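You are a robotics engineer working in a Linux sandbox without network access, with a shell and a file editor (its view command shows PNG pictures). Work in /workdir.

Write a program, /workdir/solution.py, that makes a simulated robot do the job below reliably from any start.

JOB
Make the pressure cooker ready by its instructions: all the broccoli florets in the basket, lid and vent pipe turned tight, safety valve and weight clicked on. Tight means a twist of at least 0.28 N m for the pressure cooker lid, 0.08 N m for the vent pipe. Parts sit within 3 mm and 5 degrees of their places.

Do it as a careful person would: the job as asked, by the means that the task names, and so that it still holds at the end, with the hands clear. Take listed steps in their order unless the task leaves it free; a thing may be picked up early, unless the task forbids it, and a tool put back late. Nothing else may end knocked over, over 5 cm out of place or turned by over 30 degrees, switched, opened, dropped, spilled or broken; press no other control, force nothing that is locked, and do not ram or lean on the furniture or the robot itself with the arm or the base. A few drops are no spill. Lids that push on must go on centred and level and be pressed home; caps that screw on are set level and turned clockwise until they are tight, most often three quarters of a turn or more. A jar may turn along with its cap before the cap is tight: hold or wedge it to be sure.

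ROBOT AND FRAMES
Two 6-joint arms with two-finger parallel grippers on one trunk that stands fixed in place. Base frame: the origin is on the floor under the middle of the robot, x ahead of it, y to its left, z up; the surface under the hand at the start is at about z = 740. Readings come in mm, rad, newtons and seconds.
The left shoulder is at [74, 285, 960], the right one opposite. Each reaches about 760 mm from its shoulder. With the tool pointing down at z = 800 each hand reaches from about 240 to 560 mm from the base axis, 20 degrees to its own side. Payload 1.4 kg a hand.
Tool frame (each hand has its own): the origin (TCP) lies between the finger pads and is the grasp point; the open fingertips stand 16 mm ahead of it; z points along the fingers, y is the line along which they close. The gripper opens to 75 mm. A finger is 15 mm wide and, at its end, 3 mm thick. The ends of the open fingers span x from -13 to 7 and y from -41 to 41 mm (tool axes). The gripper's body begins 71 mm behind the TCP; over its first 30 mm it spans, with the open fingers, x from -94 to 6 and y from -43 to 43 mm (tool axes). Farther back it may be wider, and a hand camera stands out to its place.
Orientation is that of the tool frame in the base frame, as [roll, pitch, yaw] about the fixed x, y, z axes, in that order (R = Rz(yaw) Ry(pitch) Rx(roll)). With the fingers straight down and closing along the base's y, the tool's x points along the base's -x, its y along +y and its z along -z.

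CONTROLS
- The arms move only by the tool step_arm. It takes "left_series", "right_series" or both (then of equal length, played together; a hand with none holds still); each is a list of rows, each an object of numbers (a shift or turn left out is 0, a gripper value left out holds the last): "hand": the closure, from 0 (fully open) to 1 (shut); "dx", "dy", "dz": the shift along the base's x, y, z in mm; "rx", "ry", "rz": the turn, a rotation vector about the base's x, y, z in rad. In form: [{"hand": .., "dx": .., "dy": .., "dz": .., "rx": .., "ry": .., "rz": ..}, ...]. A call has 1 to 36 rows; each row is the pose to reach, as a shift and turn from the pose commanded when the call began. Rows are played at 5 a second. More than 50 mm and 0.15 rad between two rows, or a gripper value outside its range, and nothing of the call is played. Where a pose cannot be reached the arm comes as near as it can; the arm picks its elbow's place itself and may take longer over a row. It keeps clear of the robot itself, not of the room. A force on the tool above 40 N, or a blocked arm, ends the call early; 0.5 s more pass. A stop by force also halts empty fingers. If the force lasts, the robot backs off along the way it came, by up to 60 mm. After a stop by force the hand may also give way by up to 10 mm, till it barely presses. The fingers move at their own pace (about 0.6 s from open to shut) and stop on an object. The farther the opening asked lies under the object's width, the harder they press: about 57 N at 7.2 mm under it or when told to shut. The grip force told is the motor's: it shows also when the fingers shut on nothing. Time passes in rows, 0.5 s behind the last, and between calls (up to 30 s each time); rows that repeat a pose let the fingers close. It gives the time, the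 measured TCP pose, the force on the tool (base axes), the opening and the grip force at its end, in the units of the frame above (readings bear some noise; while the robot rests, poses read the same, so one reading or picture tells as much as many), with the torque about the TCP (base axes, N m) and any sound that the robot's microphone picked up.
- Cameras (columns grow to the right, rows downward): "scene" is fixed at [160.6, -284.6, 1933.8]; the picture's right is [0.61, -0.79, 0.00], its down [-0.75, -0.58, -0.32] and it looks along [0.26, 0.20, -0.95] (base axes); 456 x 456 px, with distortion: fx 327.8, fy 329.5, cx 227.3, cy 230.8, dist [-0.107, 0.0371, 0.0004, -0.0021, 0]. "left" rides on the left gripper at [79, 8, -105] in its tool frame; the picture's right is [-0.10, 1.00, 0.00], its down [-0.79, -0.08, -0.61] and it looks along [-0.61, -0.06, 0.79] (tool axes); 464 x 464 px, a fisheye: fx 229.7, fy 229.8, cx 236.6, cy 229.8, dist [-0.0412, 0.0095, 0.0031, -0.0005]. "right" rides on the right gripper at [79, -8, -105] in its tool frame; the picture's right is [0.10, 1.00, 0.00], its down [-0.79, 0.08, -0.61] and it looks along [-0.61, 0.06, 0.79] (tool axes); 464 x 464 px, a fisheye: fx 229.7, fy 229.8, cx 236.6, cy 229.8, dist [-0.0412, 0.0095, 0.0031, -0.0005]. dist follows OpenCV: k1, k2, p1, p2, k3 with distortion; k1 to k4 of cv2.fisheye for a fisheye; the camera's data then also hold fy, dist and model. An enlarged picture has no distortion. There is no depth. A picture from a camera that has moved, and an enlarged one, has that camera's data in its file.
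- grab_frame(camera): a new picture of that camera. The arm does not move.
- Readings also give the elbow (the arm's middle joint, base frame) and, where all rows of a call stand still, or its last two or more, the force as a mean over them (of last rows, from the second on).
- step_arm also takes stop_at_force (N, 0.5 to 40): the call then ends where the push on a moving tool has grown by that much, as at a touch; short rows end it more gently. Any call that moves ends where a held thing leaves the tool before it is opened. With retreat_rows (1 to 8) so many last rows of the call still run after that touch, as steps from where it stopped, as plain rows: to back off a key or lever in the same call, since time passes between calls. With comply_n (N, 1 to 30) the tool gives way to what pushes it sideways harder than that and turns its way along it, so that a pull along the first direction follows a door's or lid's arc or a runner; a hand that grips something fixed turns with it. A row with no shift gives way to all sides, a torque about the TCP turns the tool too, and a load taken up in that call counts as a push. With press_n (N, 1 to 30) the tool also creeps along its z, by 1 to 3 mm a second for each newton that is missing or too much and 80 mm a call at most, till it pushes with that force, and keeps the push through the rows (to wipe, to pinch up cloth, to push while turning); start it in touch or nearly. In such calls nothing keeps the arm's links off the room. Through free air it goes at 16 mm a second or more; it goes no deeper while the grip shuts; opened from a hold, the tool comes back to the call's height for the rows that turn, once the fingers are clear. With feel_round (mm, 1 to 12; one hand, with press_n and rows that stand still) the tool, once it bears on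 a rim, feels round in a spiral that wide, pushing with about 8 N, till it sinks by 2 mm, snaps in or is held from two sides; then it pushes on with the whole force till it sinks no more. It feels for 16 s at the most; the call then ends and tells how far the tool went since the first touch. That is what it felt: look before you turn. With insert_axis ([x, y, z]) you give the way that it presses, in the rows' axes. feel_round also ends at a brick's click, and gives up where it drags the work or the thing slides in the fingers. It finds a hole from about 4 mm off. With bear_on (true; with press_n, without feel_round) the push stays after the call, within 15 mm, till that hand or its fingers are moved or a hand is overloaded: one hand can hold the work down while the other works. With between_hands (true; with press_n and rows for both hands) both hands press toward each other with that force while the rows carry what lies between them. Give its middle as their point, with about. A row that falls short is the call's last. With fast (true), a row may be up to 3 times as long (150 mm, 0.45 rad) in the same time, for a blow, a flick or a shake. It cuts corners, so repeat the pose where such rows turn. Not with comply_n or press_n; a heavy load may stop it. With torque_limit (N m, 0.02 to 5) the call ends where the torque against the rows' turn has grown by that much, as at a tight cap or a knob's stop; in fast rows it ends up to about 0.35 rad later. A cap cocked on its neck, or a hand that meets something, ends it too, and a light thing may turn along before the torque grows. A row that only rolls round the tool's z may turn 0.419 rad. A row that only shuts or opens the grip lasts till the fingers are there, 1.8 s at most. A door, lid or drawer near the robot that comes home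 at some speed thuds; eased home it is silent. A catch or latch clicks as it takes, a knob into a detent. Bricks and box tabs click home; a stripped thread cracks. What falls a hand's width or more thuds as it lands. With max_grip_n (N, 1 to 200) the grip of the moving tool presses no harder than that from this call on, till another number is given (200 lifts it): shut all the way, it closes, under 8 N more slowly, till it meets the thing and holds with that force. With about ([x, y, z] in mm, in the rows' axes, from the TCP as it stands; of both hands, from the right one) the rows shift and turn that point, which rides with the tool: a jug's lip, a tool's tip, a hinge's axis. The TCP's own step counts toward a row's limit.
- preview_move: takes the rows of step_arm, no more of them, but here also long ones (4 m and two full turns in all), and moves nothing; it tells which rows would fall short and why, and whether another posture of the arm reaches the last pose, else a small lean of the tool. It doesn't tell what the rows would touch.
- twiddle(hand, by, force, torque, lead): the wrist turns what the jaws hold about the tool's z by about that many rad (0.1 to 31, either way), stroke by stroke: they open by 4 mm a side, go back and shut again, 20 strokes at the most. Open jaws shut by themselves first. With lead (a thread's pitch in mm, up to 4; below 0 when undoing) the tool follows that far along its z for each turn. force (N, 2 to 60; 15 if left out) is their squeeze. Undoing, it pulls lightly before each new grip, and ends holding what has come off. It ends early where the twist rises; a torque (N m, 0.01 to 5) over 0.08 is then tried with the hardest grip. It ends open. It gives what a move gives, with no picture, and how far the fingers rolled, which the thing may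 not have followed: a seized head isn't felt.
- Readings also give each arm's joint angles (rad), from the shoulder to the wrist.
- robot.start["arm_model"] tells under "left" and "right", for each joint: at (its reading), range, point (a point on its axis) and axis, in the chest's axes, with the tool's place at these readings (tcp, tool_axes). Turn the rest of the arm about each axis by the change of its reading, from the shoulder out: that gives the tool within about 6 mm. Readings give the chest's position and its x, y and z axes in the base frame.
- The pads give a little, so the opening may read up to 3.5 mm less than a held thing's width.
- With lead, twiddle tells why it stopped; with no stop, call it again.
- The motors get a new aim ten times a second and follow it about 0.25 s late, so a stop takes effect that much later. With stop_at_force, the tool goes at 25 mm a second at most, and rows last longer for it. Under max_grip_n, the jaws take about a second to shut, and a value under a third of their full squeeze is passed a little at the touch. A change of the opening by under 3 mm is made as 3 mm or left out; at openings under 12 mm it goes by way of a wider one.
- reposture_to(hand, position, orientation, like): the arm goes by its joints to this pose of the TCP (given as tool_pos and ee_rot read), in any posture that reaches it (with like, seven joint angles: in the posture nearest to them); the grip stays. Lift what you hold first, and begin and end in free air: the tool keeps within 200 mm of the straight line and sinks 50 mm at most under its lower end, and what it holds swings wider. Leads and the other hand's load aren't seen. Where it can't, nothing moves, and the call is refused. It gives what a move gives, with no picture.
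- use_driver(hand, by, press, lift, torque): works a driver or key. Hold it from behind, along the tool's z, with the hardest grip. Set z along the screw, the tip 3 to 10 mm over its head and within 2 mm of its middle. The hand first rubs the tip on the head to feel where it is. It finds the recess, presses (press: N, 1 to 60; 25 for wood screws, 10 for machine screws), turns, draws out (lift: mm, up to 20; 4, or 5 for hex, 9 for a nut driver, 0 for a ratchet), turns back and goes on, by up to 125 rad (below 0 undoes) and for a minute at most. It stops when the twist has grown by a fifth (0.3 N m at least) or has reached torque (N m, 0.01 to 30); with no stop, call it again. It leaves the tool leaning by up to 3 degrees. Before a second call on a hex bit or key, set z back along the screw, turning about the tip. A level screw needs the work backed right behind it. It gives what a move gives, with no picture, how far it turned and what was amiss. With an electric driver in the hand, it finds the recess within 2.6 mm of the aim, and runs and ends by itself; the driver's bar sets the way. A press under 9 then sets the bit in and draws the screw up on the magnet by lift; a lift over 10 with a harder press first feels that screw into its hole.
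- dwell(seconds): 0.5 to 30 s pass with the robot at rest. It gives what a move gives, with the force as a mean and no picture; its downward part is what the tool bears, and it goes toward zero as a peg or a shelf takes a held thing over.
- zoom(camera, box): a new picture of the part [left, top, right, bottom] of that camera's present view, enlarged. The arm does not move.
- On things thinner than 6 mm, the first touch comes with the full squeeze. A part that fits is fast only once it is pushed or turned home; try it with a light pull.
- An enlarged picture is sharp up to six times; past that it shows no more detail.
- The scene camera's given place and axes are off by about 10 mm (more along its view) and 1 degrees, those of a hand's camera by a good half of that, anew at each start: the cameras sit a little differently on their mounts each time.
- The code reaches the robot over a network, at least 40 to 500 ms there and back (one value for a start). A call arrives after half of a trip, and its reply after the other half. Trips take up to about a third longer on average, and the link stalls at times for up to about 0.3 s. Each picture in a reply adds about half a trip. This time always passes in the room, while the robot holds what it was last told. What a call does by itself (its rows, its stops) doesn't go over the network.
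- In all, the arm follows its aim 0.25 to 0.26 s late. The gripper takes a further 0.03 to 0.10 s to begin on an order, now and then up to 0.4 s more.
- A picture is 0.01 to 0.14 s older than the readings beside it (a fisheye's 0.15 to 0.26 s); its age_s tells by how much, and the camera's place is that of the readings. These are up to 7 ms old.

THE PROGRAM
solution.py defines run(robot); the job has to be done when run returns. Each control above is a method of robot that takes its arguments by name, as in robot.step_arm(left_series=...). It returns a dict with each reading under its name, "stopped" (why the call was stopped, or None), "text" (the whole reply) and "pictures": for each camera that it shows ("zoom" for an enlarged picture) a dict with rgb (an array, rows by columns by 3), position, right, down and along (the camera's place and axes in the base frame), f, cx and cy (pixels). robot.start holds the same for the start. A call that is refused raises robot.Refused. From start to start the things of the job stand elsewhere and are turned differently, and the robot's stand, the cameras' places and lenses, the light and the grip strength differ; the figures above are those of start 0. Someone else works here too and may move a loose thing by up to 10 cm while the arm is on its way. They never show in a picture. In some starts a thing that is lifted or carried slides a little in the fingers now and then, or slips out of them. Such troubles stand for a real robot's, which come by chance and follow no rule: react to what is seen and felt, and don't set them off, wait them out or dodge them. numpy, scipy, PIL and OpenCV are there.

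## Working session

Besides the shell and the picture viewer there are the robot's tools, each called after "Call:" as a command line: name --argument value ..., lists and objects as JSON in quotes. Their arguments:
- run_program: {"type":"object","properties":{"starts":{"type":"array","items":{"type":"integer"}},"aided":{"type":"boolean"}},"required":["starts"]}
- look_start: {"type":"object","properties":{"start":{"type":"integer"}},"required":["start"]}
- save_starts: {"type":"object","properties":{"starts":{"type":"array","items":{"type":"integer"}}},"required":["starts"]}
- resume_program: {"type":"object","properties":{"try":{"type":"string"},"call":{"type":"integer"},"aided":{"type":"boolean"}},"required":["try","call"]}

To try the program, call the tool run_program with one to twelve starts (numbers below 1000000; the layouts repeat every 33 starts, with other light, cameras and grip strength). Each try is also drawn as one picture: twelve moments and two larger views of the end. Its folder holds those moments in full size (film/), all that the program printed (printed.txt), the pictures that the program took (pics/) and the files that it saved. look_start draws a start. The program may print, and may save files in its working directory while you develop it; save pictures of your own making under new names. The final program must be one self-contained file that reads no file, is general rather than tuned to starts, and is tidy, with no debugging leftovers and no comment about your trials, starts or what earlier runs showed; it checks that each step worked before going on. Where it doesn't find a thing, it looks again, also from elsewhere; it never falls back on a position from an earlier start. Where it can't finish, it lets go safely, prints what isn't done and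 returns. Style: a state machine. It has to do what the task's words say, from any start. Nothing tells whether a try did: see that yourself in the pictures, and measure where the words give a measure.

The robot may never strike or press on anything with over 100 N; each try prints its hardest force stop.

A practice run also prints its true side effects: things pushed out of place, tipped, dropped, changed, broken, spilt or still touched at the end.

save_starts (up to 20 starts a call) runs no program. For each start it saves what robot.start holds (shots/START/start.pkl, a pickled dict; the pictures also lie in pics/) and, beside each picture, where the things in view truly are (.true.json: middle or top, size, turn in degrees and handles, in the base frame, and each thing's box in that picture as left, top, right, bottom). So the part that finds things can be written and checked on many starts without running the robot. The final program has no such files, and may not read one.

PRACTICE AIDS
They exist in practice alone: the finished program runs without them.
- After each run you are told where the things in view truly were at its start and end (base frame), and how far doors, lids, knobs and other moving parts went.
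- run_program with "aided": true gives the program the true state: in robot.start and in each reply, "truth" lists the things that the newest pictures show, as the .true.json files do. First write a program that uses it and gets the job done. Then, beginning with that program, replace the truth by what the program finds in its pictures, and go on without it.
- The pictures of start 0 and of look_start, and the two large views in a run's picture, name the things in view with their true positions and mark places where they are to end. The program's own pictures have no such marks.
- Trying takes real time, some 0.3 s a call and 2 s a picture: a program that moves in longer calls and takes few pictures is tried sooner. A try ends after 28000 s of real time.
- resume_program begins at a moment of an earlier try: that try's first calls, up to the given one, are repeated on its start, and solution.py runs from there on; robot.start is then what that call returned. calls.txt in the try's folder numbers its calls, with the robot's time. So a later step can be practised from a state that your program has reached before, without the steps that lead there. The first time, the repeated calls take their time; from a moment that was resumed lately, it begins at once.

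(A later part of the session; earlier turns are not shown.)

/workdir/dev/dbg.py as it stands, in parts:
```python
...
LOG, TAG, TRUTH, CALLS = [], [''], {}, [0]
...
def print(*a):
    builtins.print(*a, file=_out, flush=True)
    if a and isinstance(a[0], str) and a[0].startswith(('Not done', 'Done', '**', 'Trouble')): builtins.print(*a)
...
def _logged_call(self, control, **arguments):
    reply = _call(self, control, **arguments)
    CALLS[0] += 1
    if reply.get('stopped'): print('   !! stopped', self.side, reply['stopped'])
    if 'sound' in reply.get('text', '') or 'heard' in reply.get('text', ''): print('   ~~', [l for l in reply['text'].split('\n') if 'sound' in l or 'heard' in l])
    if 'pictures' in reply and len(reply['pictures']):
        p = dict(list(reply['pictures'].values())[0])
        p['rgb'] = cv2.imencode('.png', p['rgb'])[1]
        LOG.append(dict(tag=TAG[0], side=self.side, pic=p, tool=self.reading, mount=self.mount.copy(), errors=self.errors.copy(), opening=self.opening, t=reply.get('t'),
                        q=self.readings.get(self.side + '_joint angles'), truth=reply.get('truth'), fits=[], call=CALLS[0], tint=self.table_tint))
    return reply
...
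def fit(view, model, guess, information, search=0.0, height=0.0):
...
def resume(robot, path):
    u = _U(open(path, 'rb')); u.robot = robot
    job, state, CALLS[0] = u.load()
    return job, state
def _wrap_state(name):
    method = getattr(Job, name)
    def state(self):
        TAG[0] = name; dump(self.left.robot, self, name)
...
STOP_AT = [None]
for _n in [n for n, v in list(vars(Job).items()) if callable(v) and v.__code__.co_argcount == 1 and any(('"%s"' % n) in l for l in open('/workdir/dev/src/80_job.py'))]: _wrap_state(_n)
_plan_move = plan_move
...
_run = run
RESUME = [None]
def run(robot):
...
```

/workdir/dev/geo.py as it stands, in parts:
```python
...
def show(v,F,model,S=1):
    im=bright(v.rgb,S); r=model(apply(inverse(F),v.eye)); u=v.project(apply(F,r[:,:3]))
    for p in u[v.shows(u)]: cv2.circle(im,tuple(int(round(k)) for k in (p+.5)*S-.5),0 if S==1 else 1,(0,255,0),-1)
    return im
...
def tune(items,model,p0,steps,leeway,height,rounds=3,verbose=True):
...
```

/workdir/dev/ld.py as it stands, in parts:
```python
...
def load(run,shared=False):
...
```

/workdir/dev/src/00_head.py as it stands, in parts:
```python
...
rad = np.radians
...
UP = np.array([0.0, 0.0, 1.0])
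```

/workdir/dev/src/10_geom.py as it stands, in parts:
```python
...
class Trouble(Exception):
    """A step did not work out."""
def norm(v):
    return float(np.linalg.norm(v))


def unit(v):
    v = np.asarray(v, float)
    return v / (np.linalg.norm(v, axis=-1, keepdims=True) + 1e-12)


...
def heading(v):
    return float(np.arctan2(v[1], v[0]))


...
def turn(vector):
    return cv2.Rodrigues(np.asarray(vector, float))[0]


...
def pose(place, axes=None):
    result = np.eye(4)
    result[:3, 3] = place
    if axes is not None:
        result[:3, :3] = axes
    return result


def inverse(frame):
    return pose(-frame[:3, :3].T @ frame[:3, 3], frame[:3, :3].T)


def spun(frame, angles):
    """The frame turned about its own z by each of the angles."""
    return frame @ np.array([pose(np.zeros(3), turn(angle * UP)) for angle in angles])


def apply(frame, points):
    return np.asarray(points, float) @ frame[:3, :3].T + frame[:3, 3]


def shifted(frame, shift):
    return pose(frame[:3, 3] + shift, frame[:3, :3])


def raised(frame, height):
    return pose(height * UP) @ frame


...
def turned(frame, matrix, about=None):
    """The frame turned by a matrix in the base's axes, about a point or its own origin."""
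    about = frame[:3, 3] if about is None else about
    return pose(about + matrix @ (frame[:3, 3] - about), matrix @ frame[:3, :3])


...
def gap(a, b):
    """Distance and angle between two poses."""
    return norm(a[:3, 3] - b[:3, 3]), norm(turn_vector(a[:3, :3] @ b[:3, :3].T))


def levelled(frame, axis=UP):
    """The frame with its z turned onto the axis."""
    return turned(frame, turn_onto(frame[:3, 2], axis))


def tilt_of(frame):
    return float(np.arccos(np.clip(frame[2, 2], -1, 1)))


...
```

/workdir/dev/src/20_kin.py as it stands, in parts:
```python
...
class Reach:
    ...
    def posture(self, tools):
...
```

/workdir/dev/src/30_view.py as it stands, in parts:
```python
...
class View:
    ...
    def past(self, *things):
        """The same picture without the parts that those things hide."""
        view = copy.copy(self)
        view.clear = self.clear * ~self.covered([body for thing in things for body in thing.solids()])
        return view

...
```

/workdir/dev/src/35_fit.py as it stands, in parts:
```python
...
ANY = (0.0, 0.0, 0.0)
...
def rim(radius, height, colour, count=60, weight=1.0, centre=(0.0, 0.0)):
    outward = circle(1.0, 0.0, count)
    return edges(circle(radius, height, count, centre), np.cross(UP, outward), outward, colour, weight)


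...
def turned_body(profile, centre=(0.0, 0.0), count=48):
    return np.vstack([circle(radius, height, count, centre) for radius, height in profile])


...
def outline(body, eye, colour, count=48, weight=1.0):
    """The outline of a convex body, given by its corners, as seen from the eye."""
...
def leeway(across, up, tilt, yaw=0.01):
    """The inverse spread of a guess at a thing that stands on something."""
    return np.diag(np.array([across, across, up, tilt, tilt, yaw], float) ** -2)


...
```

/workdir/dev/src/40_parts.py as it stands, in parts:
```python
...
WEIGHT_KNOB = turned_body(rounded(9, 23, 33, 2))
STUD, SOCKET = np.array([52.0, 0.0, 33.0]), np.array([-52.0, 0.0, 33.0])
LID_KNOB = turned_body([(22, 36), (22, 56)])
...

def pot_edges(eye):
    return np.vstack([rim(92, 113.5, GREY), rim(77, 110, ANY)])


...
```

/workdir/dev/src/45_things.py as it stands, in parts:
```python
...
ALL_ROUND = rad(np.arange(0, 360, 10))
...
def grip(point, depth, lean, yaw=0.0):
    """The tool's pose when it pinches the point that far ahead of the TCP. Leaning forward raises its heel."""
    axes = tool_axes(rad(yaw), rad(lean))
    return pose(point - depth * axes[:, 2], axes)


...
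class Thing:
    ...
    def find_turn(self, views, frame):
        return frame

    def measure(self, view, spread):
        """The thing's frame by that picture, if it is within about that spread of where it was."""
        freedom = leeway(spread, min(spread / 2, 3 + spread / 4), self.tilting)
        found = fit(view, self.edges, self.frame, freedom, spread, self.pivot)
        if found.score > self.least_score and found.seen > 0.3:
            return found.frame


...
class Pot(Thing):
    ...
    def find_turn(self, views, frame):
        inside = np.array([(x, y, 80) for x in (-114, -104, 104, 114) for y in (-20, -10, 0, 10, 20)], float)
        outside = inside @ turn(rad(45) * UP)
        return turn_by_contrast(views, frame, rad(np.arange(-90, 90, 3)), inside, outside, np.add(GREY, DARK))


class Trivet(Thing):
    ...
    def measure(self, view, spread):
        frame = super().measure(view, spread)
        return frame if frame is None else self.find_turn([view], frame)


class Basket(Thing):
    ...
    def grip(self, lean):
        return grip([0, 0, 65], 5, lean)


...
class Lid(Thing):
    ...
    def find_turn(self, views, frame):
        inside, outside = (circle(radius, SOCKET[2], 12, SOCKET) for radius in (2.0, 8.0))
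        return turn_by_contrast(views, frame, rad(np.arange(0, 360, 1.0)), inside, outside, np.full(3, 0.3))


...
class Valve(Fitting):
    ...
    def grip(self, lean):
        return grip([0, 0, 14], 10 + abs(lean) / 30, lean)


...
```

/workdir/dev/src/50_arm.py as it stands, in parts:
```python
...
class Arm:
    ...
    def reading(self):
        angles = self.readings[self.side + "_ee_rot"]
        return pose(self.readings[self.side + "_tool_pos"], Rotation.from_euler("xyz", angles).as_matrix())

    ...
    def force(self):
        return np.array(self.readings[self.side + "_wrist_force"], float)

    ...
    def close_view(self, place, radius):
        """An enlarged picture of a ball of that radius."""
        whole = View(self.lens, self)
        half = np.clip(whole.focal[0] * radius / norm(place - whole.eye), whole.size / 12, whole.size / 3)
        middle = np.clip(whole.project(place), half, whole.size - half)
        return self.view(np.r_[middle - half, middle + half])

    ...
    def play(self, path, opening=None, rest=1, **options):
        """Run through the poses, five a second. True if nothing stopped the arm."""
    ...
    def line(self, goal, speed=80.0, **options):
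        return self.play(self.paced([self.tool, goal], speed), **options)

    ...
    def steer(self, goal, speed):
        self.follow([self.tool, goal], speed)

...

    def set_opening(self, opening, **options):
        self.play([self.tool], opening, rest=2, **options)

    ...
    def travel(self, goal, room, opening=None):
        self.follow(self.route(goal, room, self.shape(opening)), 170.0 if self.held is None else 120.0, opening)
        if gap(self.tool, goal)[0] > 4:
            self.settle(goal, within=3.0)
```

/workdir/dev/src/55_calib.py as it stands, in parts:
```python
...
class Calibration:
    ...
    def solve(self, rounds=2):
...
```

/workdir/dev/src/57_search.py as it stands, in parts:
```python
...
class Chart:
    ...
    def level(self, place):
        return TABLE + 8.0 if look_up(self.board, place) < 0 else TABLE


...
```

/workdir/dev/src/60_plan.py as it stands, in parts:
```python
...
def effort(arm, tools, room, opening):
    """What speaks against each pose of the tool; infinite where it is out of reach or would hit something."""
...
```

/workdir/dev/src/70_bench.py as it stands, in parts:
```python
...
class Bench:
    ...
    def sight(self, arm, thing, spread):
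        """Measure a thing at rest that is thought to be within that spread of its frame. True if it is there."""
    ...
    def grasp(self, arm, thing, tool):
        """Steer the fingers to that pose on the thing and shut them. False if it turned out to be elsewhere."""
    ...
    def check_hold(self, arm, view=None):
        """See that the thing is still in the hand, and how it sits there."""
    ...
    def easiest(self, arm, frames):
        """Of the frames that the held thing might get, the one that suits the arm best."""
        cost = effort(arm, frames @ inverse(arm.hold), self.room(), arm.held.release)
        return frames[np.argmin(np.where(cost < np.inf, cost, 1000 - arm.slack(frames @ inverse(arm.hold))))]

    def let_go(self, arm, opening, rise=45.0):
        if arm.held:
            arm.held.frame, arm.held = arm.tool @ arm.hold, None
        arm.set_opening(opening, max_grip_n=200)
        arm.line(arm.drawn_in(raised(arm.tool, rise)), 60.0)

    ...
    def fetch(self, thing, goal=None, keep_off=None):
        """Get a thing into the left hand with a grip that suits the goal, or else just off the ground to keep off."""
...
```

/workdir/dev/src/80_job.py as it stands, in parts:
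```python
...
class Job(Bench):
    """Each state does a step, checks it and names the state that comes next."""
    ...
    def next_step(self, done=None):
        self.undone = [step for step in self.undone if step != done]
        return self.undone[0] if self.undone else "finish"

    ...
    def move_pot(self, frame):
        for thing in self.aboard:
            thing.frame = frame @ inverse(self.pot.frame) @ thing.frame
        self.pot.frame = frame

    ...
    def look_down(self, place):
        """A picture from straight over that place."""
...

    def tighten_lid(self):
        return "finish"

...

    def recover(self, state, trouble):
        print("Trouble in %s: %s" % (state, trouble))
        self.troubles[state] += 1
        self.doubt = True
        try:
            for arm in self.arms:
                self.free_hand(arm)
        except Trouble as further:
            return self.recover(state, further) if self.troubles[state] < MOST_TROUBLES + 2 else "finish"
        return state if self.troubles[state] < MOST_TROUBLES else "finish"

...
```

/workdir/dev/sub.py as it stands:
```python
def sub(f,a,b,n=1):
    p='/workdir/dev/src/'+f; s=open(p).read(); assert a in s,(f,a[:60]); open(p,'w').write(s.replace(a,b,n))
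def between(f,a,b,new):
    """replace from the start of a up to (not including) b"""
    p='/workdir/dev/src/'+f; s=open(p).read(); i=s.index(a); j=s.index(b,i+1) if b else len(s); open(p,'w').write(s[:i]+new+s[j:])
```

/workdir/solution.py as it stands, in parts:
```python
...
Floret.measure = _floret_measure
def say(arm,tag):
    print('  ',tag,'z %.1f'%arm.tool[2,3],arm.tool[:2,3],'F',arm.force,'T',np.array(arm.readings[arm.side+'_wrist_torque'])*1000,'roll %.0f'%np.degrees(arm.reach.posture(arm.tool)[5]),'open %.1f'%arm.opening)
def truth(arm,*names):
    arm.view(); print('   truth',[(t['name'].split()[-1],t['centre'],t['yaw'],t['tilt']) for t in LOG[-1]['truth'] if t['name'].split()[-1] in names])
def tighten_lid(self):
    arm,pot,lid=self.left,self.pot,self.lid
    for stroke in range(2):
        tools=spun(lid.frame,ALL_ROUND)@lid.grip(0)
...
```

View /workdir/tmp/a.png

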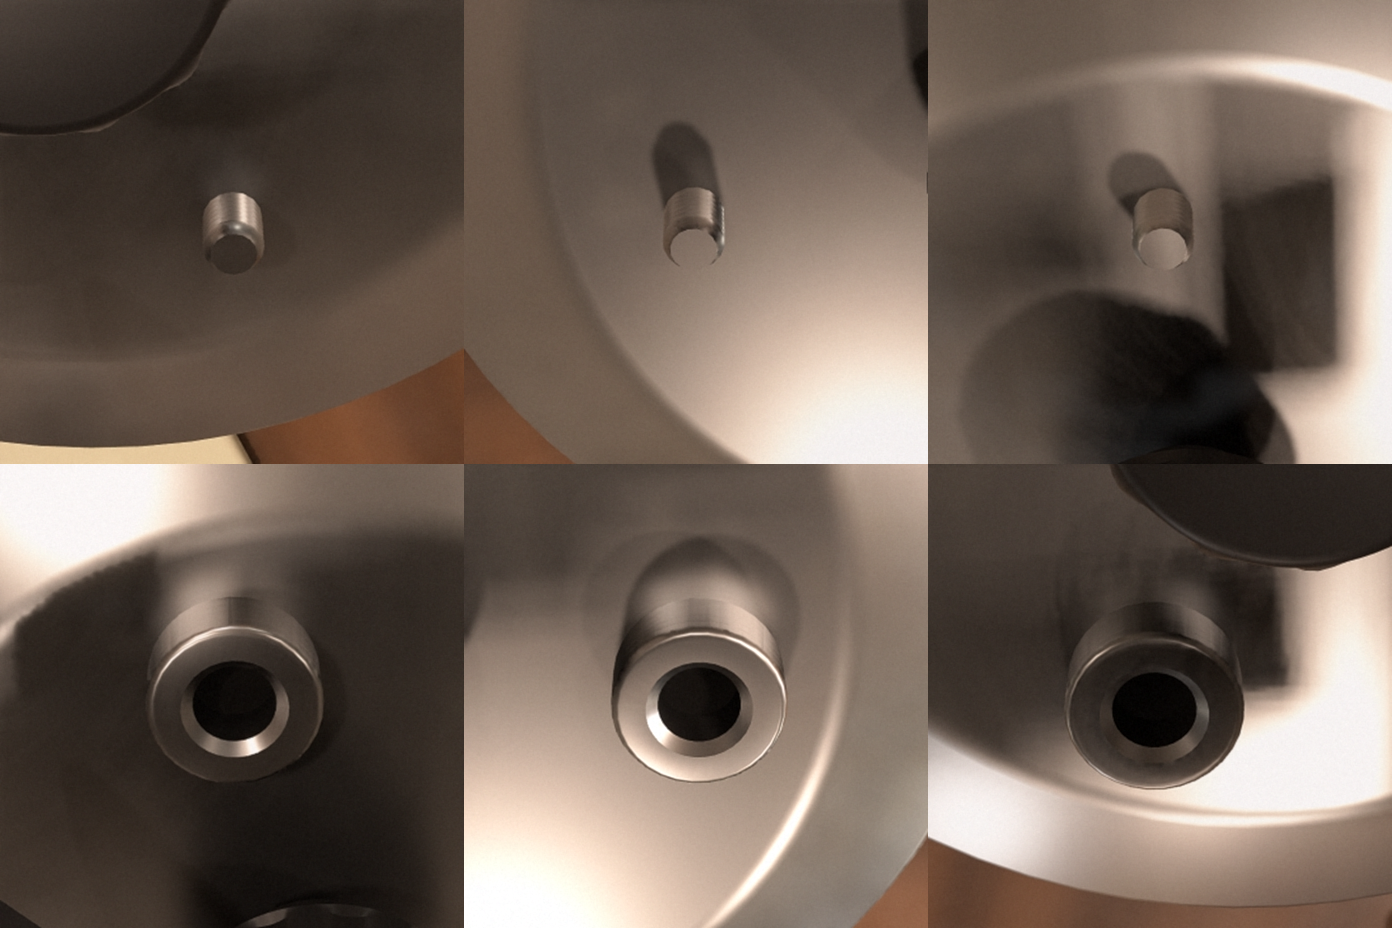

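```bash
cd /workdir; cat > tmp/t23.py <<'E'
import sys; sys.path.insert(0,'dev')
from geo import *
L=load('015_start5'); G=[e for e in L if e['tag']=='geo']
pairs=[(G[i+1]['v'],G[i]['fits'][0]['frame']) for i in range(0,12,2)]
def stud(eye,r,h,c):
    return np.vstack([outline(turned_body([(r,-h),(r,-c),(r-c,0)]),eye,ANY,40),rim(r-c,0,ANY,24)])
def sock(eye,R,h,r1,r2,c):
    return np.vstack([outline(turned_body([(R,-h),(R,-.5),(R-.5,0)]),eye,ANY,48),rim(r2,0,ANY,30),rim(r1,-c,(.3,.3,.3),30)])
for its,tgt,model,p0,st in ((pairs[:3],STUD,stud,[4,9,1],[.2,.5,.2]),(pairs[3:],SOCKET,sock,[11,7,5.3,6.8,1.5],[.3,.5,.2,.2,.3])):
    items=[(v,fit(v,lambda eye:model(eye,*p0),F@pose(tgt),leeway(4,.3,.003),4).frame) for v,F in its]
    p,Fs=tune(items,model,p0,st,leeway(2,.02,.001),0,rounds=3)
    A=np.zeros((3,3)); b=np.zeros(3)
    for (v,F),f in zip(its,Fs):
        e=apply(inverse(F),v.eye); x=apply(inverse(F),f.place); d=unit(x-e); P=np.eye(3)-np.outer(d,d); A+=P; b+=P@x
        print(x,d,round(f.score,2))
    print('triangulated',np.linalg.solve(A,b))
E
python3 tmp/t23.py
```

```text
[4.  9.5 1. ] 0.436
[4.1  9.75 1.  ] 0.447
[4.05 9.62 1.  ] 0.457
[53.9  -0.37 33.06] [ 0.48 -0.2  -0.86] 0.52
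[52.35  0.94 33.04] [ 0.14  0.48 -0.87] 0.43
[51.07 -0.54 33.02] [-0.47  0.03 -0.88] 0.43
triangulated [52.3  -0.24 35.3 ]
[11.6  6.5  5.5  7.   1.8] 0.534
[11.6   6.5   5.4   7.1   1.65] 0.574
[11.6   6.38  5.45  7.1   1.65] 0.585
[-51.31   0.35  33.03] [ 0.47 -0.11 -0.88] 0.6
[-52.7    0.57  33.05] [-0.06  0.49 -0.87] 0.59
[-53.51   0.05  33.05] [-0.47 -0.14 -0.87] 0.56
triangulated [-52.49   0.23  34.53]
```

```bash
cd /workdir; sed -i 's/(pairs\[:3\],STUD,stud,\[4,9,1\]/(pairs[:3],[52.4,0,35.2],stud,[4,9.5,1]/; s/(pairs\[3:\],SOCKET,sock,\[11,7,5.3,6.8,1.5\]/(pairs[3:],[-52.4,0,34.5],sock,[11.5,8,5.4,7,1.6]/' tmp/t23.py; cat >> tmp/t23.py <<'E'
    ims=globals().get('ims',[])+[show(v,f.frame,lambda eye:model(eye,*p),2)[264:664,264:664] for (v,F),f in zip(its,Fs)]
cv2.imwrite('tmp/a.png',np.vstack([np.hstack(ims[:3]),np.hstack(ims[3:])])[...,::-1])
E
python3 tmp/t23.py
```

```text
[4.  9.5 1. ] 0.46
[4.  9.5 1. ] 0.46
[4.  9.5 1. ] 0.46
[52.69  0.13 35.24] [ 0.48 -0.2  -0.86] 0.53
[52.   -0.26 35.2 ] [ 0.14  0.48 -0.86] 0.43
[52.23 -0.62 35.2 ] [-0.47  0.03 -0.88] 0.43
triangulated [52.3  -0.25 35.31]
[11.5  9.5  5.4  7.   1.6] 0.649
[11.5   9.5   5.4   7.    1.75] 0.649
[11.5   9.5   5.4   7.    1.68] 0.652
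[-52.09   0.52  34.5 ] [ 0.47 -0.11 -0.88] 0.68
[-52.62  -0.22  34.46] [-0.06  0.49 -0.87] 0.66
[-52.7    0.28  34.53] [-0.47 -0.14 -0.87] 0.62
triangulated [-52.49   0.23  34.55]
```

View /workdir/tmp/a.png

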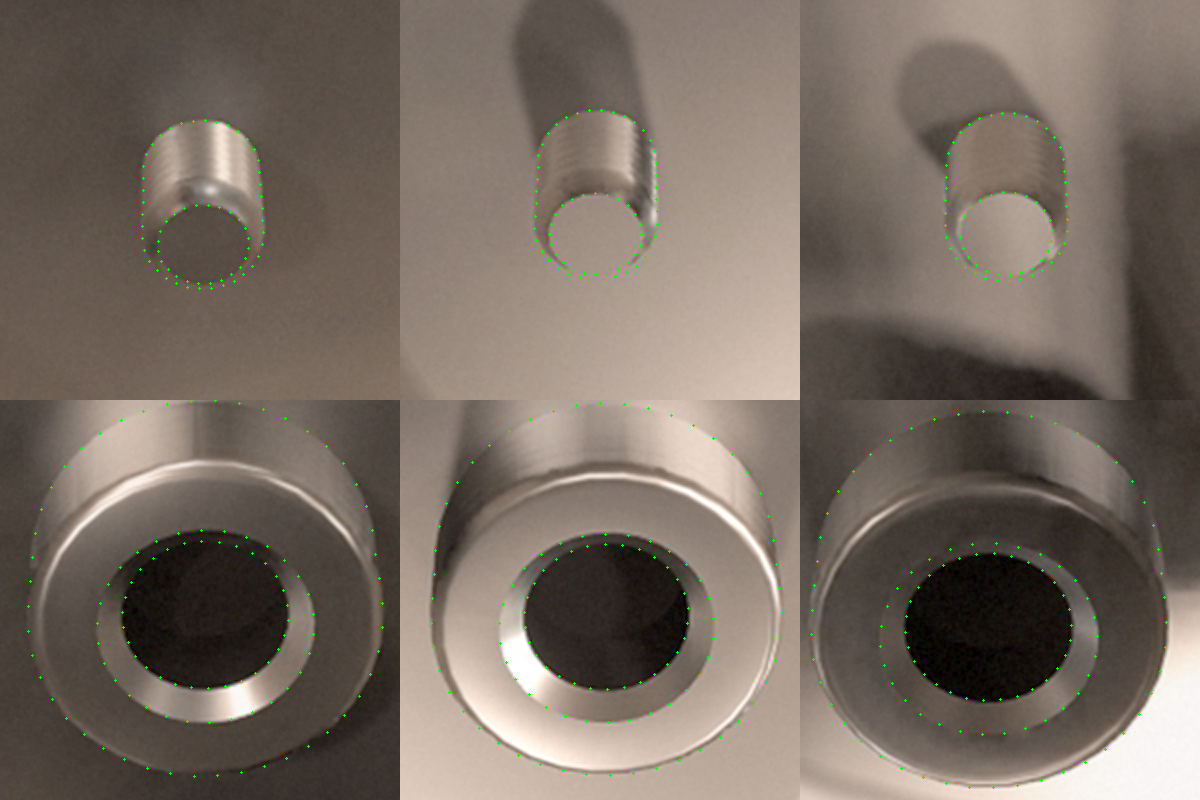

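```bash
cd /workdir; cat > tmp/ed.py <<'E'
import sys; sys.path.insert(0,'/workdir/dev')
from sub import *
sub('40_parts.py','STUD, SOCKET = np.array([52.0, 0.0, 33.0]), np.array([-52.0, 0.0, 33.0])','''STUD, SOCKET = np.array([52.4, 0.0, 35.3]), np.array([-52.4, 0.0, 34.5])
STUD_BODY = turned_body([(4, -9.5), (4, -1), (3, 0)])
SOCKET_BODY = turned_body([(11.5, -9.5), (11.5, -0.5), (11, 0)])''')
sub('40_parts.py','def pot_edges(eye):','''def stud_edges(eye):
    return np.vstack([outline(STUD_BODY, eye, ANY, 40), rim(3, 0, ANY, 24)])


def socket_edges(eye):
    return np.vstack([outline(SOCKET_BODY, eye, ANY), rim(7, 0, ANY, 30), rim(5.4, -1.7, (0.3, 0.3, 0.3), 30)])


def pot_edges(eye):''')
sub('45_things.py','for radius in (2.0, 8.0))','for radius in (2.5, 8.5))')
sub('45_things.py','return grip([0, 0, 14], 10 + abs(lean) / 30, lean)','return grip([0, 0, 14], 11.5 + abs(lean) / 50, lean)')
sub('50_arm.py','''    def set_opening(self''','''    def twist(self, point, angle, step, **options):
        """Turn clockwise about an upright axis through the point, that much a row. Gives the angle that was made."""
        start, before = self.tool, self.reach.posture(self.tool)
        angles = np.r_[0, 0, np.arange(step, angle + step / 2, step)]
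        for first in range(0, len(angles), 35):
            if not self.play([shifted(turned(start, turn(-one * UP), point), (self.tool[2, 3] - start[2, 3]) * UP)
                              for one in angles[first:first + 35]], **options):
                break
        change = before - self.reach.posture(self.tool)
        return change[0] + change[5]

    def set_opening(self''')
between('80_job.py','    def tighten_lid(self):','    def recover(','''    def look_at_lid(self):
        """Measure the lid on the pot from above, and see that it lies level."""
        lid = self.lid
        view = self.look_down(lid.middle + 20 * UP)
        frame = lid.measure(view, 12)
        if frame is None:
            raise Trouble("the lid is not where it was")
        lid.frame = lid.find_turn([view], frame)
        self.move_pot(shifted(self.pot.frame, (lid.place - self.pot.place) * [1, 1, 0]))
        print("   lid", lid.place - self.pot.place, np.degrees(tilt_of(lid.frame)), np.degrees(heading(lid.frame[:, 0])))

    def wound_back(self, thing, opening):
        """The upright grip on a thing that leaves the wrist most room to turn it clockwise, and that room."""
        arm = self.left
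        tools = spun(levelled(thing.frame), rad(np.arange(0, 360, 5))) @ thing.grip(0)
        free = effort(arm, tools, self.room(thing), opening) < np.inf
        room = np.array([np.argmin(np.r_[np.roll(free, -index - 1)[::-1], False]) for index in range(len(free))])
        if room.max() < 6:
            raise Trouble("there is no room to turn the " + thing.name)
        return tools[room.argmax()], rad(5) * (room.max() - 1)

    def tighten_lid(self):
        arm, lid = self.left, self.lid
        for torque in (0.45, 0.45, 0.36, 0.36):
            tool, room = self.wound_back(lid, lid.opening)
            if not self.grasp(arm, lid, tool):
                continue
            made = arm.twist(lid.place, room, rad(4), press_n=28, torque_limit=torque)
            print("   twisted", np.degrees(made), np.degrees(room), arm.stopped)
            tight = "torque" in str(arm.stopped) and room - made > rad(20)
            if tight:
                more = arm.twist(lid.place, rad(20), rad(2), press_n=28, torque_limit=torque)
                tight = "torque" in str(arm.stopped)
                print("   again", np.degrees(more), arm.stopped)
            self.let_go(arm, lid.release)
            if tight:
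                self.look_at_lid()
                return self.next_step("tighten_lid")
        raise Trouble("the lid does not get tight")

    def line_up(self, thing, mark, edges, seat, hover):
        """Fetch a fitting and hold it that high over its seat, by pictures that show it and its mark on the lid.

        The mark is a frame and the seat a point in the lid's frame. Gives the fitting's frame on the seat.
        """
        arm, lid = self.left, self.lid
        seats = spun(pose(seat), ALL_ROUND)
        self.fetch(thing, lid.frame @ seats)
        seat = inverse(lid.frame) @ self.easiest(arm, lid.frame @ seats)
        arm.travel(lid.frame @ raised(seat, hover + 4) @ inverse(arm.hold), self.room())
        thing.frame = arm.tool @ arm.hold
        frame = lid.measure(arm.view().past(thing), 8)
        if frame is None:
            raise Trouble("the lid is not where it was")
        lid.frame = frame
        for _ in range(5):
            view = arm.close_view(apply(lid.frame @ seat, hover * UP), 30)
            self.check_hold(arm, view)
            found = fit(view.past(thing), edges, lid.frame @ mark, leeway(2.5, 0.4, 0.004), 3)
            if found.score > 0.3 and found.seen > 0.3:
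                lid.frame = shifted(lid.frame, found.place - (lid.frame @ mark)[:3, 3])
            miss = inverse(lid.frame @ seat) @ thing.frame
            print("   miss", miss[:3, 3], np.degrees(miss[:2, 2]))
            if norm(miss[:2, 3]) < 0.6 and tilt_of(miss) < rad(1.5):
                break
            arm.steer(lid.frame @ raised(seat, hover) @ inverse(arm.hold), 20.0)
        return lid.frame @ seat

    def put_pipe(self):
        return "finish"

    def put_valve(self):
        return "finish"

    def put_weight(self):
        return "finish"

''')
E
python3 tmp/ed.py; python3 - <<'E'
p='/workdir/dev/dbg.py'; s=open(p).read()
s=s.replace("    job, state, CALLS[0] = u.load()\n","    job, state, CALLS[0] = u.load()\n    print('   resume gap', gap(job.left.reading, pose(robot.start['left_tool_pos'], job.left.reading[:3, :3]))[0])\n    job.left.readings.update({k: v for k, v in robot.start.items() if k.startswith(('left_', 'right_'))})\n    state = RESUME[1] or state\n").replace("RESUME = [None]","RESUME = [None, None]")
s=s.replace("""    if 'sound' in reply.get('text', '') or 'heard' in reply.get('text', ''): print('   ~~', [l for l in reply['text'].split('\\n') if 'sound' in l or 'heard' in l])""","""    odd = [l for l in reply.get('text', '').split('\\n') if l.strip() and not l.startswith(('left_', 'right_', 'chest', 't:', 'taken', 'left joints', 'right joints', 'truth', 'stopped in')) and control not in ('zoom', 'grab_frame')]
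    if odd: print('   ~~', odd)""")
s+='''

def say(arm,tag):
    print('  ',tag,'z %.1f'%arm.tool[2,3],arm.tool[:2,3],'F',arm.force,'T',np.array(arm.readings[arm.side+'_wrist_torque'])*1000,'roll %.0f'%np.degrees(arm.reach.posture(arm.tool)[5]),'open %.1f'%arm.opening)
def truth(arm,*names):
    arm.view(); print('   truth',[(t['name'].split()[-1],t['centre'],t['yaw'],t['tilt']) for t in LOG[-1]['truth'] or [] if t['name'].split()[-1] in names])
'''
open(p,'w').write(s)
E
cat > tmp/x.py <<'E'
RESUME[1]='put_pipe'
def put_pipe(self):
    arm,lid,pipe=self.left,self.lid,self.pipe
    self.look_at_lid(); truth(arm,'lid','pot','ring','floret')
    seat=self.line_up(pipe,pose(STUD),stud_edges,STUD,16)
    truth(arm,'lid','pipe')
    for h in (4,1,-1,-3,-5,-7,-9):
        arm.line(raised(seat,h)@inverse(arm.hold),15); say(arm,'h %.1f'%((arm.tool@arm.hold)[2,3]-seat[2,3]))
        if arm.force[2]>5: break
    truth(arm,'lid','pipe'); arm.close_view(seat[:3,3],25)
    arm.lifted=False
    for stroke in range(8):
        pipe.frame=arm.tool@arm.hold
        room=arm.reach.posture(arm.tool)[5]+rad(100)
        made=arm.twist(pipe.place,room,rad(8),press_n=5,torque_limit=0.12); say(arm,'twisted %.0f'%np.degrees(made)); st=arm.stopped
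        truth(arm,'lid','pipe'); self.check_hold(arm)
        self.let_go(arm,pipe.release,25); truth(arm,'lid','pipe')
        if st: break
        tool,room=self.wound_back(pipe,pipe.opening)
        if not self.grasp(arm,pipe,tool): break
    self.next_step('put_pipe')
    arm=self.left
    for thing,mark,edges,st in ((self.valve,pose(SOCKET),socket_edges,SOCKET),(self.weight,None,pipe_edges,None)):
        if mark is None:
            self.look_at_lid(); self.sight(arm,pipe,4); mark=inverse(lid.frame)@pipe.frame; st=apply(mark,32*UP); print('pipe in lid',mark[:3,3])
        seat=self.line_up(thing,mark,edges,st,12); n=thing.name.split()[-1]
        truth(arm,'lid',n)
        for h in (3,0,-2,-4,-6,-8,-10,-12,-14,-16,-18,-20,-22):
            arm.line(raised(seat,h)@inverse(arm.hold),15); say(arm,'h %.1f'%((arm.tool@arm.hold)[2,3]-seat[2,3]))
            if arm.force[2]>5: break
        truth(arm,'lid',n); self.check_hold(arm)
        for f in (10,18,26):
            arm.play([arm.tool]*6,press_n=f); say(arm,'pressed %d'%f); truth(arm,'lid',n)
        self.let_go(arm,thing.release,25); truth(arm,'lid',n); self.sight(arm,thing,4); print('in lid',apply(inverse(lid.frame),thing.place))
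    return 'finish'
Job.put_pipe=put_pipe
E
ls runs/015_start5/*.pkl; dev/mk.sh - runs/015_start5/state_355_finish.pkl tmp/x.py
```

```text
runs/015_start5/log.pkl
runs/015_start5/state_000_look_around.pkl
runs/015_start5/state_032_clear_way.pkl
runs/015_start5/state_068_slide_pot.pkl
runs/015_start5/state_109_put_trivet.pkl
runs/015_start5/state_147_put_basket.pkl
runs/015_start5/state_178_put_florets.pkl
runs/015_start5/state_200_put_florets.pkl
runs/015_start5/state_223_put_florets.pkl
runs/015_start5/state_248_put_florets.pkl
runs/015_start5/state_248_put_ring.pkl
runs/015_start5/state_287_put_lid.pkl
runs/015_start5/state_355_finish.pkl
```

Call:
resume_program --try "015_start5" --call 355 --aided true

```text
start 5: the program ran to its end; ended at 992 s after 249 calls; force stops 0; side effects: none; picture: runs/016_start5/film.png
truly, at the start (base frame, mm): pressure cooker pot middle [562.0, 63.0, 797.0], turned -93.0 degrees; steamer trivet middle [380.0, 260.0, 752.0], turned -70.0 degrees; steamer basket middle [385.0, -140.0, 777.0], turned -90.0 degrees; broccoli floret middle [330.0, 135.0, 768.0], turned -90.0 degrees; broccoli floret middle [330.0, 60.0, 769.0], turned -90.0 degrees; broccoli floret middle [300.0, -15.0, 767.0], turned -26.0 degrees; sealing ring middle [518.0, -307.0, 759.0], turned -98.0 degrees; pressure cooker lid middle [540.0, 392.0, 769.0], turned -47.0 degrees; safety valve middle [313.0, 466.0, 750.0], turned 87.0 degrees; vent pipe middle [360.0, -265.0, 748.0], turned 21.0 degrees; pressure weight middle [343.0, -316.0, 756.0], turned -169.0 degrees; cream prep board middle [335.0, 60.0, 744.0], turned -90.0 degrees; long drying board middle [518.0, -307.0, 747.0], turned -98.0 degrees; valve holder middle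 [360.0, 410.0, 744.0], turned -90.0 degrees
truly, at the end (base frame, mm): pressure cooker pot middle [429.0, 286.0, 797.0], turned -178.0 degrees; pressure cooker lid middle [429.0, 286.0, 874.0], turned -89.0 degrees; safety valve middle [429.0, 338.0, 883.0], turned 88.0 degrees; vent pipe middle [430.0, 234.0, 887.0], turned -94.0 degrees; pressure weight middle [430.0, 234.0, 903.0], turned -34.0 degrees; valve holder middle [360.0, 410.0, 744.0], turned -90.0 degrees; long drying board middle [518.0, -307.0, 747.0], turned -98.0 degrees
Not done: safety valve clicked on, weight clicked on
```

```bash
cd /workdir; grep -v '^   #' runs/016_start5/debug.txt | cut -c1-190 | sed 's/; the commanded pose is now the measured one//' | head -170
```

```text
   resume gap 0.2449489742783039
   lid [  0.    0.  106.3] 0.3251514343377 -90.04865598720971
   truth [('pot', [429.0, 286.0, 797.0], -178.0, 0), ('floret', [445.0, 326.0, 794.0], 166.0, 0), ('floret', [452.0, 251.0, 798.0], 50.0, 14), ('floret', [390.0, 281.0, 794.0], -78.0, 0), ('
   plan vent pipe: right cost 27.1 lean 0 roll 12 spot (array([339.3,  21.7, 756.5]), 'lying')
   shut 7.6 force 58.8 moved [ 0.  -0.  -0.1] F [ 0.1 -0.5  0.9]
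   plan vent pipe: left cost 15.4 lean 45 roll -0 spot (array([328.,  78., 748.]), '')
   shut 18.4 force 59.0 moved [-0.4 -0.1 -0. ] F [ 0.7 -0.4  4.8]
   plan vent pipe: left cost 0.0 lean 0 roll -0 spot None
   shut 7.6 force 58.9 moved [ 0.9 -0.8  0.9] F [-0.4  0.7  0.1]
   miss [-1.1 -0.7 22. ] [-0.1  0.9]
   miss [ 1.1  0.6 16.8] [-0.1 -0.1]
   miss [-0.1  0.4 15.7] [-0.  -0.2]
   truth [('lid', [429.0, 286.0, 874.0], -90.0, 0), ('pipe', [429.0, 235.0, 913.0], -101.0, 0)]
   h 4.4 z 915.9 [422.9 236.6] F [0.2 0.5 0. ] T [-30.  20.  10.] roll -1 open 7.6
   h 1.0 z 912.5 [423.9 236.4] F [ 0.2 -0.7 -0.2] T [40.  0.  0.] roll -1 open 7.6
   h -2.4 z 909.1 [422.8 236.2] F [ 3.  -0.5  0.8] T [-10.  10.   0.] roll -1 open 7.6
   h -2.0 z 909.5 [424.  237.2] F [-1.1  0.6 -0.5] T [-20. -40. -20.] roll -1 open 7.6
   h -5.8 z 905.7 [423.5 235.9] F [-0.8  0.2 -0.4] T [ 20.   0. -50.] roll -1 open 7.6
   h -5.8 z 905.7 [423.6 237.1] F [ 5.2 -0.2  4.1] T [ 80. 170. -10.] roll -1 open 7.6
   h -6.7 z 904.8 [423.6 236.6] F [ 5.1 -1.6  8.4] T [ 70. 210.  10.] roll -1 open 7.6
   truth [('lid', [429.0, 286.0, 874.0], -90.0, 0), ('pipe', [429.0, 234.0, 891.0], -100.0, 0)]
   twisted 95 z 904.1 [422.8 235.8] F [1.5 0.2 6.7] T [-100.  270.    0.] roll -89 open 7.6
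   truth [('lid', [429.0, 286.0, 874.0], -90.0, 0), ('pipe', [429.0, 234.0, 891.0], 165.0, 0)]
   truth [('lid', [429.0, 286.0, 874.0], -90.0, 0), ('pipe', [429.0, 234.0, 891.0], 162.0, 0)]
   shut 7.6 force 58.8 moved [-0.5 -0.3 -0.2] F [ 0.5 -0.1  0.3]
   twisted 208 z 906.2 [423.2 236.1] F [-2.3  0.2  6. ] T [ 40. 200.   0.] roll -88 open 7.6
   truth [('lid', [429.0, 286.0, 874.0], -90.0, 0), ('pipe', [429.0, 234.0, 890.0], -46.0, 0)]
   truth [('lid', [429.0, 286.0, 874.0], -90.0, 0), ('pipe', [429.0, 234.0, 890.0], -46.0, 0)]
   shut 7.6 force 58.8 moved [ 0.2  0.  -0.7] F [-2.3 -0.3  0.5]
   twisted 208 z 905.7 [423.3 236.4] F [1.5 0.1 6.8] T [-170.  280.    0.] roll -85 open 7.6
   truth [('lid', [429.0, 286.0, 874.0], -89.0, 0), ('pipe', [429.0, 234.0, 889.0], 107.0, 0)]
   truth [('lid', [429.0, 286.0, 874.0], -89.0, 0), ('pipe', [429.0, 234.0, 889.0], 107.0, 0)]
   shut 7.4 force 58.7 moved [-0.3 -0.   0.1] F [ 0.5 -0.8  0.1]
   twisted 208 z 905.6 [423.5 236. ] F [0.7 0.1 6.5] T [-150.  250.   80.] roll -84 open 7.4
   truth [('lid', [429.0, 286.0, 874.0], -89.0, 0), ('pipe', [430.0, 234.0, 888.0], -97.0, 0)]
   truth [('lid', [429.0, 286.0, 874.0], -89.0, 0), ('pipe', [430.0, 234.0, 888.0], -97.0, 0)]
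   shut 7.6 force 59.4 moved [-0.4  0.4 -0.6] F [-1.7  0.4  1.8]
   twisted 208 z 904.7 [422.7 235.2] F [ 1.6 -0.1  7.3] T [ 30. 710.  30.] roll -82 open 7.6
   truth [('lid', [429.0, 286.0, 874.0], -90.0, 0), ('pipe', [429.0, 234.0, 888.0], 62.0, 0)]
   truth [('lid', [429.0, 286.0, 874.0], -90.0, 0), ('pipe', [429.0, 234.0, 888.0], 61.0, 0)]
   shut 7.6 force 58.9 moved [-0.1  0.1  0.3] F [0.4 0.2 0.7]
   !! stopped left stopped in row 23 (left hand): the torque grew by the amount asked
   twisted 160 z 903.9 [422.7 236.1] F [-1.2  1.   0.3] T [ -80.  170. -120.] roll -35 open 7.6
   truth [('lid', [429.0, 286.0, 874.0], -90.0, 0), ('pipe', [429.0, 234.0, 887.0], -94.0, 0)]
   truth [('lid', [429.0, 286.0, 874.0], -90.0, 0), ('pipe', [429.0, 234.0, 887.0], -94.0, 0)]
   plan safety valve: left cost 1.0 lean 0 roll -3 spot None
   shut 15.5 force 58.5 moved [ 0.4  0.5 -0.9] F [-0.6 -1.4 -0.4]
   miss [ 2.4 -0.3 17.3] [ 0.1 -0.1]
   miss [-1.8  0.8 12.8] [-0.2 -0.3]
   miss [ 0.1  0.1 12.2] [-0.8 -0.3]
   truth [('lid', [429.0, 286.0, 874.0], -90.0, 0), ('valve', [428.0, 338.0, 903.0], 88.0, 2)]
   h 3.3 z 908.3 [422.1 340.6] F [ 0.1 -1.2  0.9] T [ 50. -20.   0.] roll 21 open 16.4
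   h 0.1 z 905.0 [421.9 340.3] F [ 0.6 -0.3  0.8] T [30. 10. 10.] roll 21 open 16.4
   h -2.6 z 902.4 [421.7 340.3] F [1.9 0.6 1.8] T [  0. -20.   0.] roll 21 open 16.4
   h -3.0 z 902.0 [421.7 340. ] F [-2.  -0.7  0.4] T [-20.  10.   0.] roll 21 open 16.4
   h -4.9 z 900.0 [422.2 341.1] F [ 0.1 -0.3  4.2] T [-30.  40.  20.] roll 20 open 16.4
   h -7.1 z 897.9 [422.5 340.8] F [-1.8 -0.1  5.3] T [ 40. -40.  10.] roll 21 open 16.4
   truth [('lid', [429.0, 286.0, 874.0], -90.0, 0), ('valve', [429.0, 338.0, 885.0], 87.0, 2)]
   pressed 10 z 897.2 [422.6 340.8] F [-0.5 -0.5 10.8] T [ 80. -60. -40.] roll 21 open 16.4
   truth [('lid', [429.0, 286.0, 874.0], -89.0, 0), ('valve', [429.0, 338.0, 885.0], 87.0, 2)]
   pressed 18 z 895.9 [422.5 340.7] F [ 0.6  0.7 17.5] T [ 90. -60. -50.] roll 21 open 16.4
   truth [('lid', [429.0, 286.0, 874.0], -89.0, 0), ('valve', [429.0, 338.0, 885.0], 87.0, 2)]
   pressed 26 z 894.1 [420.7 340.4] F [ 3.3  1.9 25.6] T [190. -20. -40.] roll 21 open 16.4
   truth [('lid', [429.0, 286.0, 874.0], -89.0, 0), ('valve', [429.0, 338.0, 885.0], 87.0, 2)]
   truth [('lid', [429.0, 286.0, 874.0], -89.0, 0), ('valve', [429.0, 338.0, 883.0], 87.0, 0)]
in lid [-53.3   0.   26.9]
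   lid [  0.    0.  105.7] 0.24968640787030483 100.95001900175063
pipe in lid [-52.2   9.9  23.2]
   plan weight: right cost 15.7 lean 0 roll 3 spot (array([328.,  33., 748.]), '')
   shut 29.0 force 59.0 moved [-0.1 -1.7 -0.1] F [ 0.8 -0.1  8.9]
   plan weight: left cost 2.0 lean 0 roll 4 spot None
   shut 28.4 force 58.4 moved [ 0.3  0.  -0.1] F [ 1.7 -1.9 11.6]
   miss [-0.8  2.7 16.2] [0.3 0.2]
   miss [ 0.3  0.5 14. ] [-0.3 -0.3]
   truth [('lid', [429.0, 286.0, 874.0], -89.0, 0), ('weight', [430.0, 233.0, 932.0], -37.0, 1)]
   h 3.1 z 923.1 [428.7 240.1] F [ 0.1  0.6 -0.2] T [ 10. -10.  20.] roll 46 open 28.4
   h -0.2 z 919.7 [427.9 238.8] F [ 0.3  0.3 -0.7] T [  0.   0. -10.] roll 46 open 28.4
   h -3.1 z 916.8 [427.3 239.2] F [1.7 0.1 0.1] T [20.  0.  0.] roll 46 open 28.4
   h -4.1 z 915.8 [427.5 239.7] F [ 1.8  1.2 -0.2] T [ 10.   0. -50.] roll 46 open 28.4
   h -4.6 z 915.3 [427.3 239.8] F [-2.  -0.1 -1.8] T [-10. -30.  10.] roll 46 open 28.4
   h -7.3 z 912.7 [427.7 239.6] F [-1.1  0.2 -0.2] T [-10.  10.   0.] roll 46 open 28.4
   h -9.9 z 910.0 [427.7 239.3] F [0.1 0.5 0. ] T [-40.  50. -30.] roll 46 open 28.4
   h -12.6 z 907.3 [427.6 239.4] F [-1.9  0.2 -1.3] T [-10.  10.  10.] roll 46 open 28.4
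   h -13.9 z 906.1 [427.7 239.7] F [1.1 0.  1.4] T [-10.  50.  10.] roll 45 open 28.4
   h -14.7 z 905.3 [427.5 238.6] F [ 1.3 -0.3  5.3] T [ 20. 100.  20.] roll 45 open 28.4
   truth [('lid', [429.0, 286.0, 874.0], -89.0, 0), ('weight', [430.0, 234.0, 904.0], -37.0, 1)]
   pressed 10 z 904.5 [427.4 239.2] F [-2.2  0.2  8.1] T [-30. 100.  30.] roll 45 open 28.4
   truth [('lid', [429.0, 286.0, 874.0], -89.0, 0), ('weight', [429.0, 234.0, 904.0], -37.0, 1)]
   ~~ ['heard: snap']
   pressed 18 z 902.3 [427.  238.9] F [ 1.2  1.5 17. ] T [ 40. 200. -30.] roll 45 open 28.4
   truth [('lid', [429.0, 286.0, 874.0], -89.0, 0), ('weight', [429.0, 234.0, 903.0], -37.0, 1)]
   pressed 26 z 899.9 [426.2 238.6] F [ 1.2  1.9 24.9] T [110. 320. -20.] roll 45 open 28.3
   truth [('lid', [429.0, 286.0, 874.0], -89.0, 0), ('weight', [429.0, 234.0, 903.0], -36.0, 1)]
   truth [('lid', [429.0, 286.0, 874.0], -89.0, 0), ('weight', [430.0, 234.0, 903.0], -34.0, 0)]
in lid [-51.9  10.5  39.8]
== finish call 603 cpu 15
Not done: safety valve clicked on, weight clicked on
```

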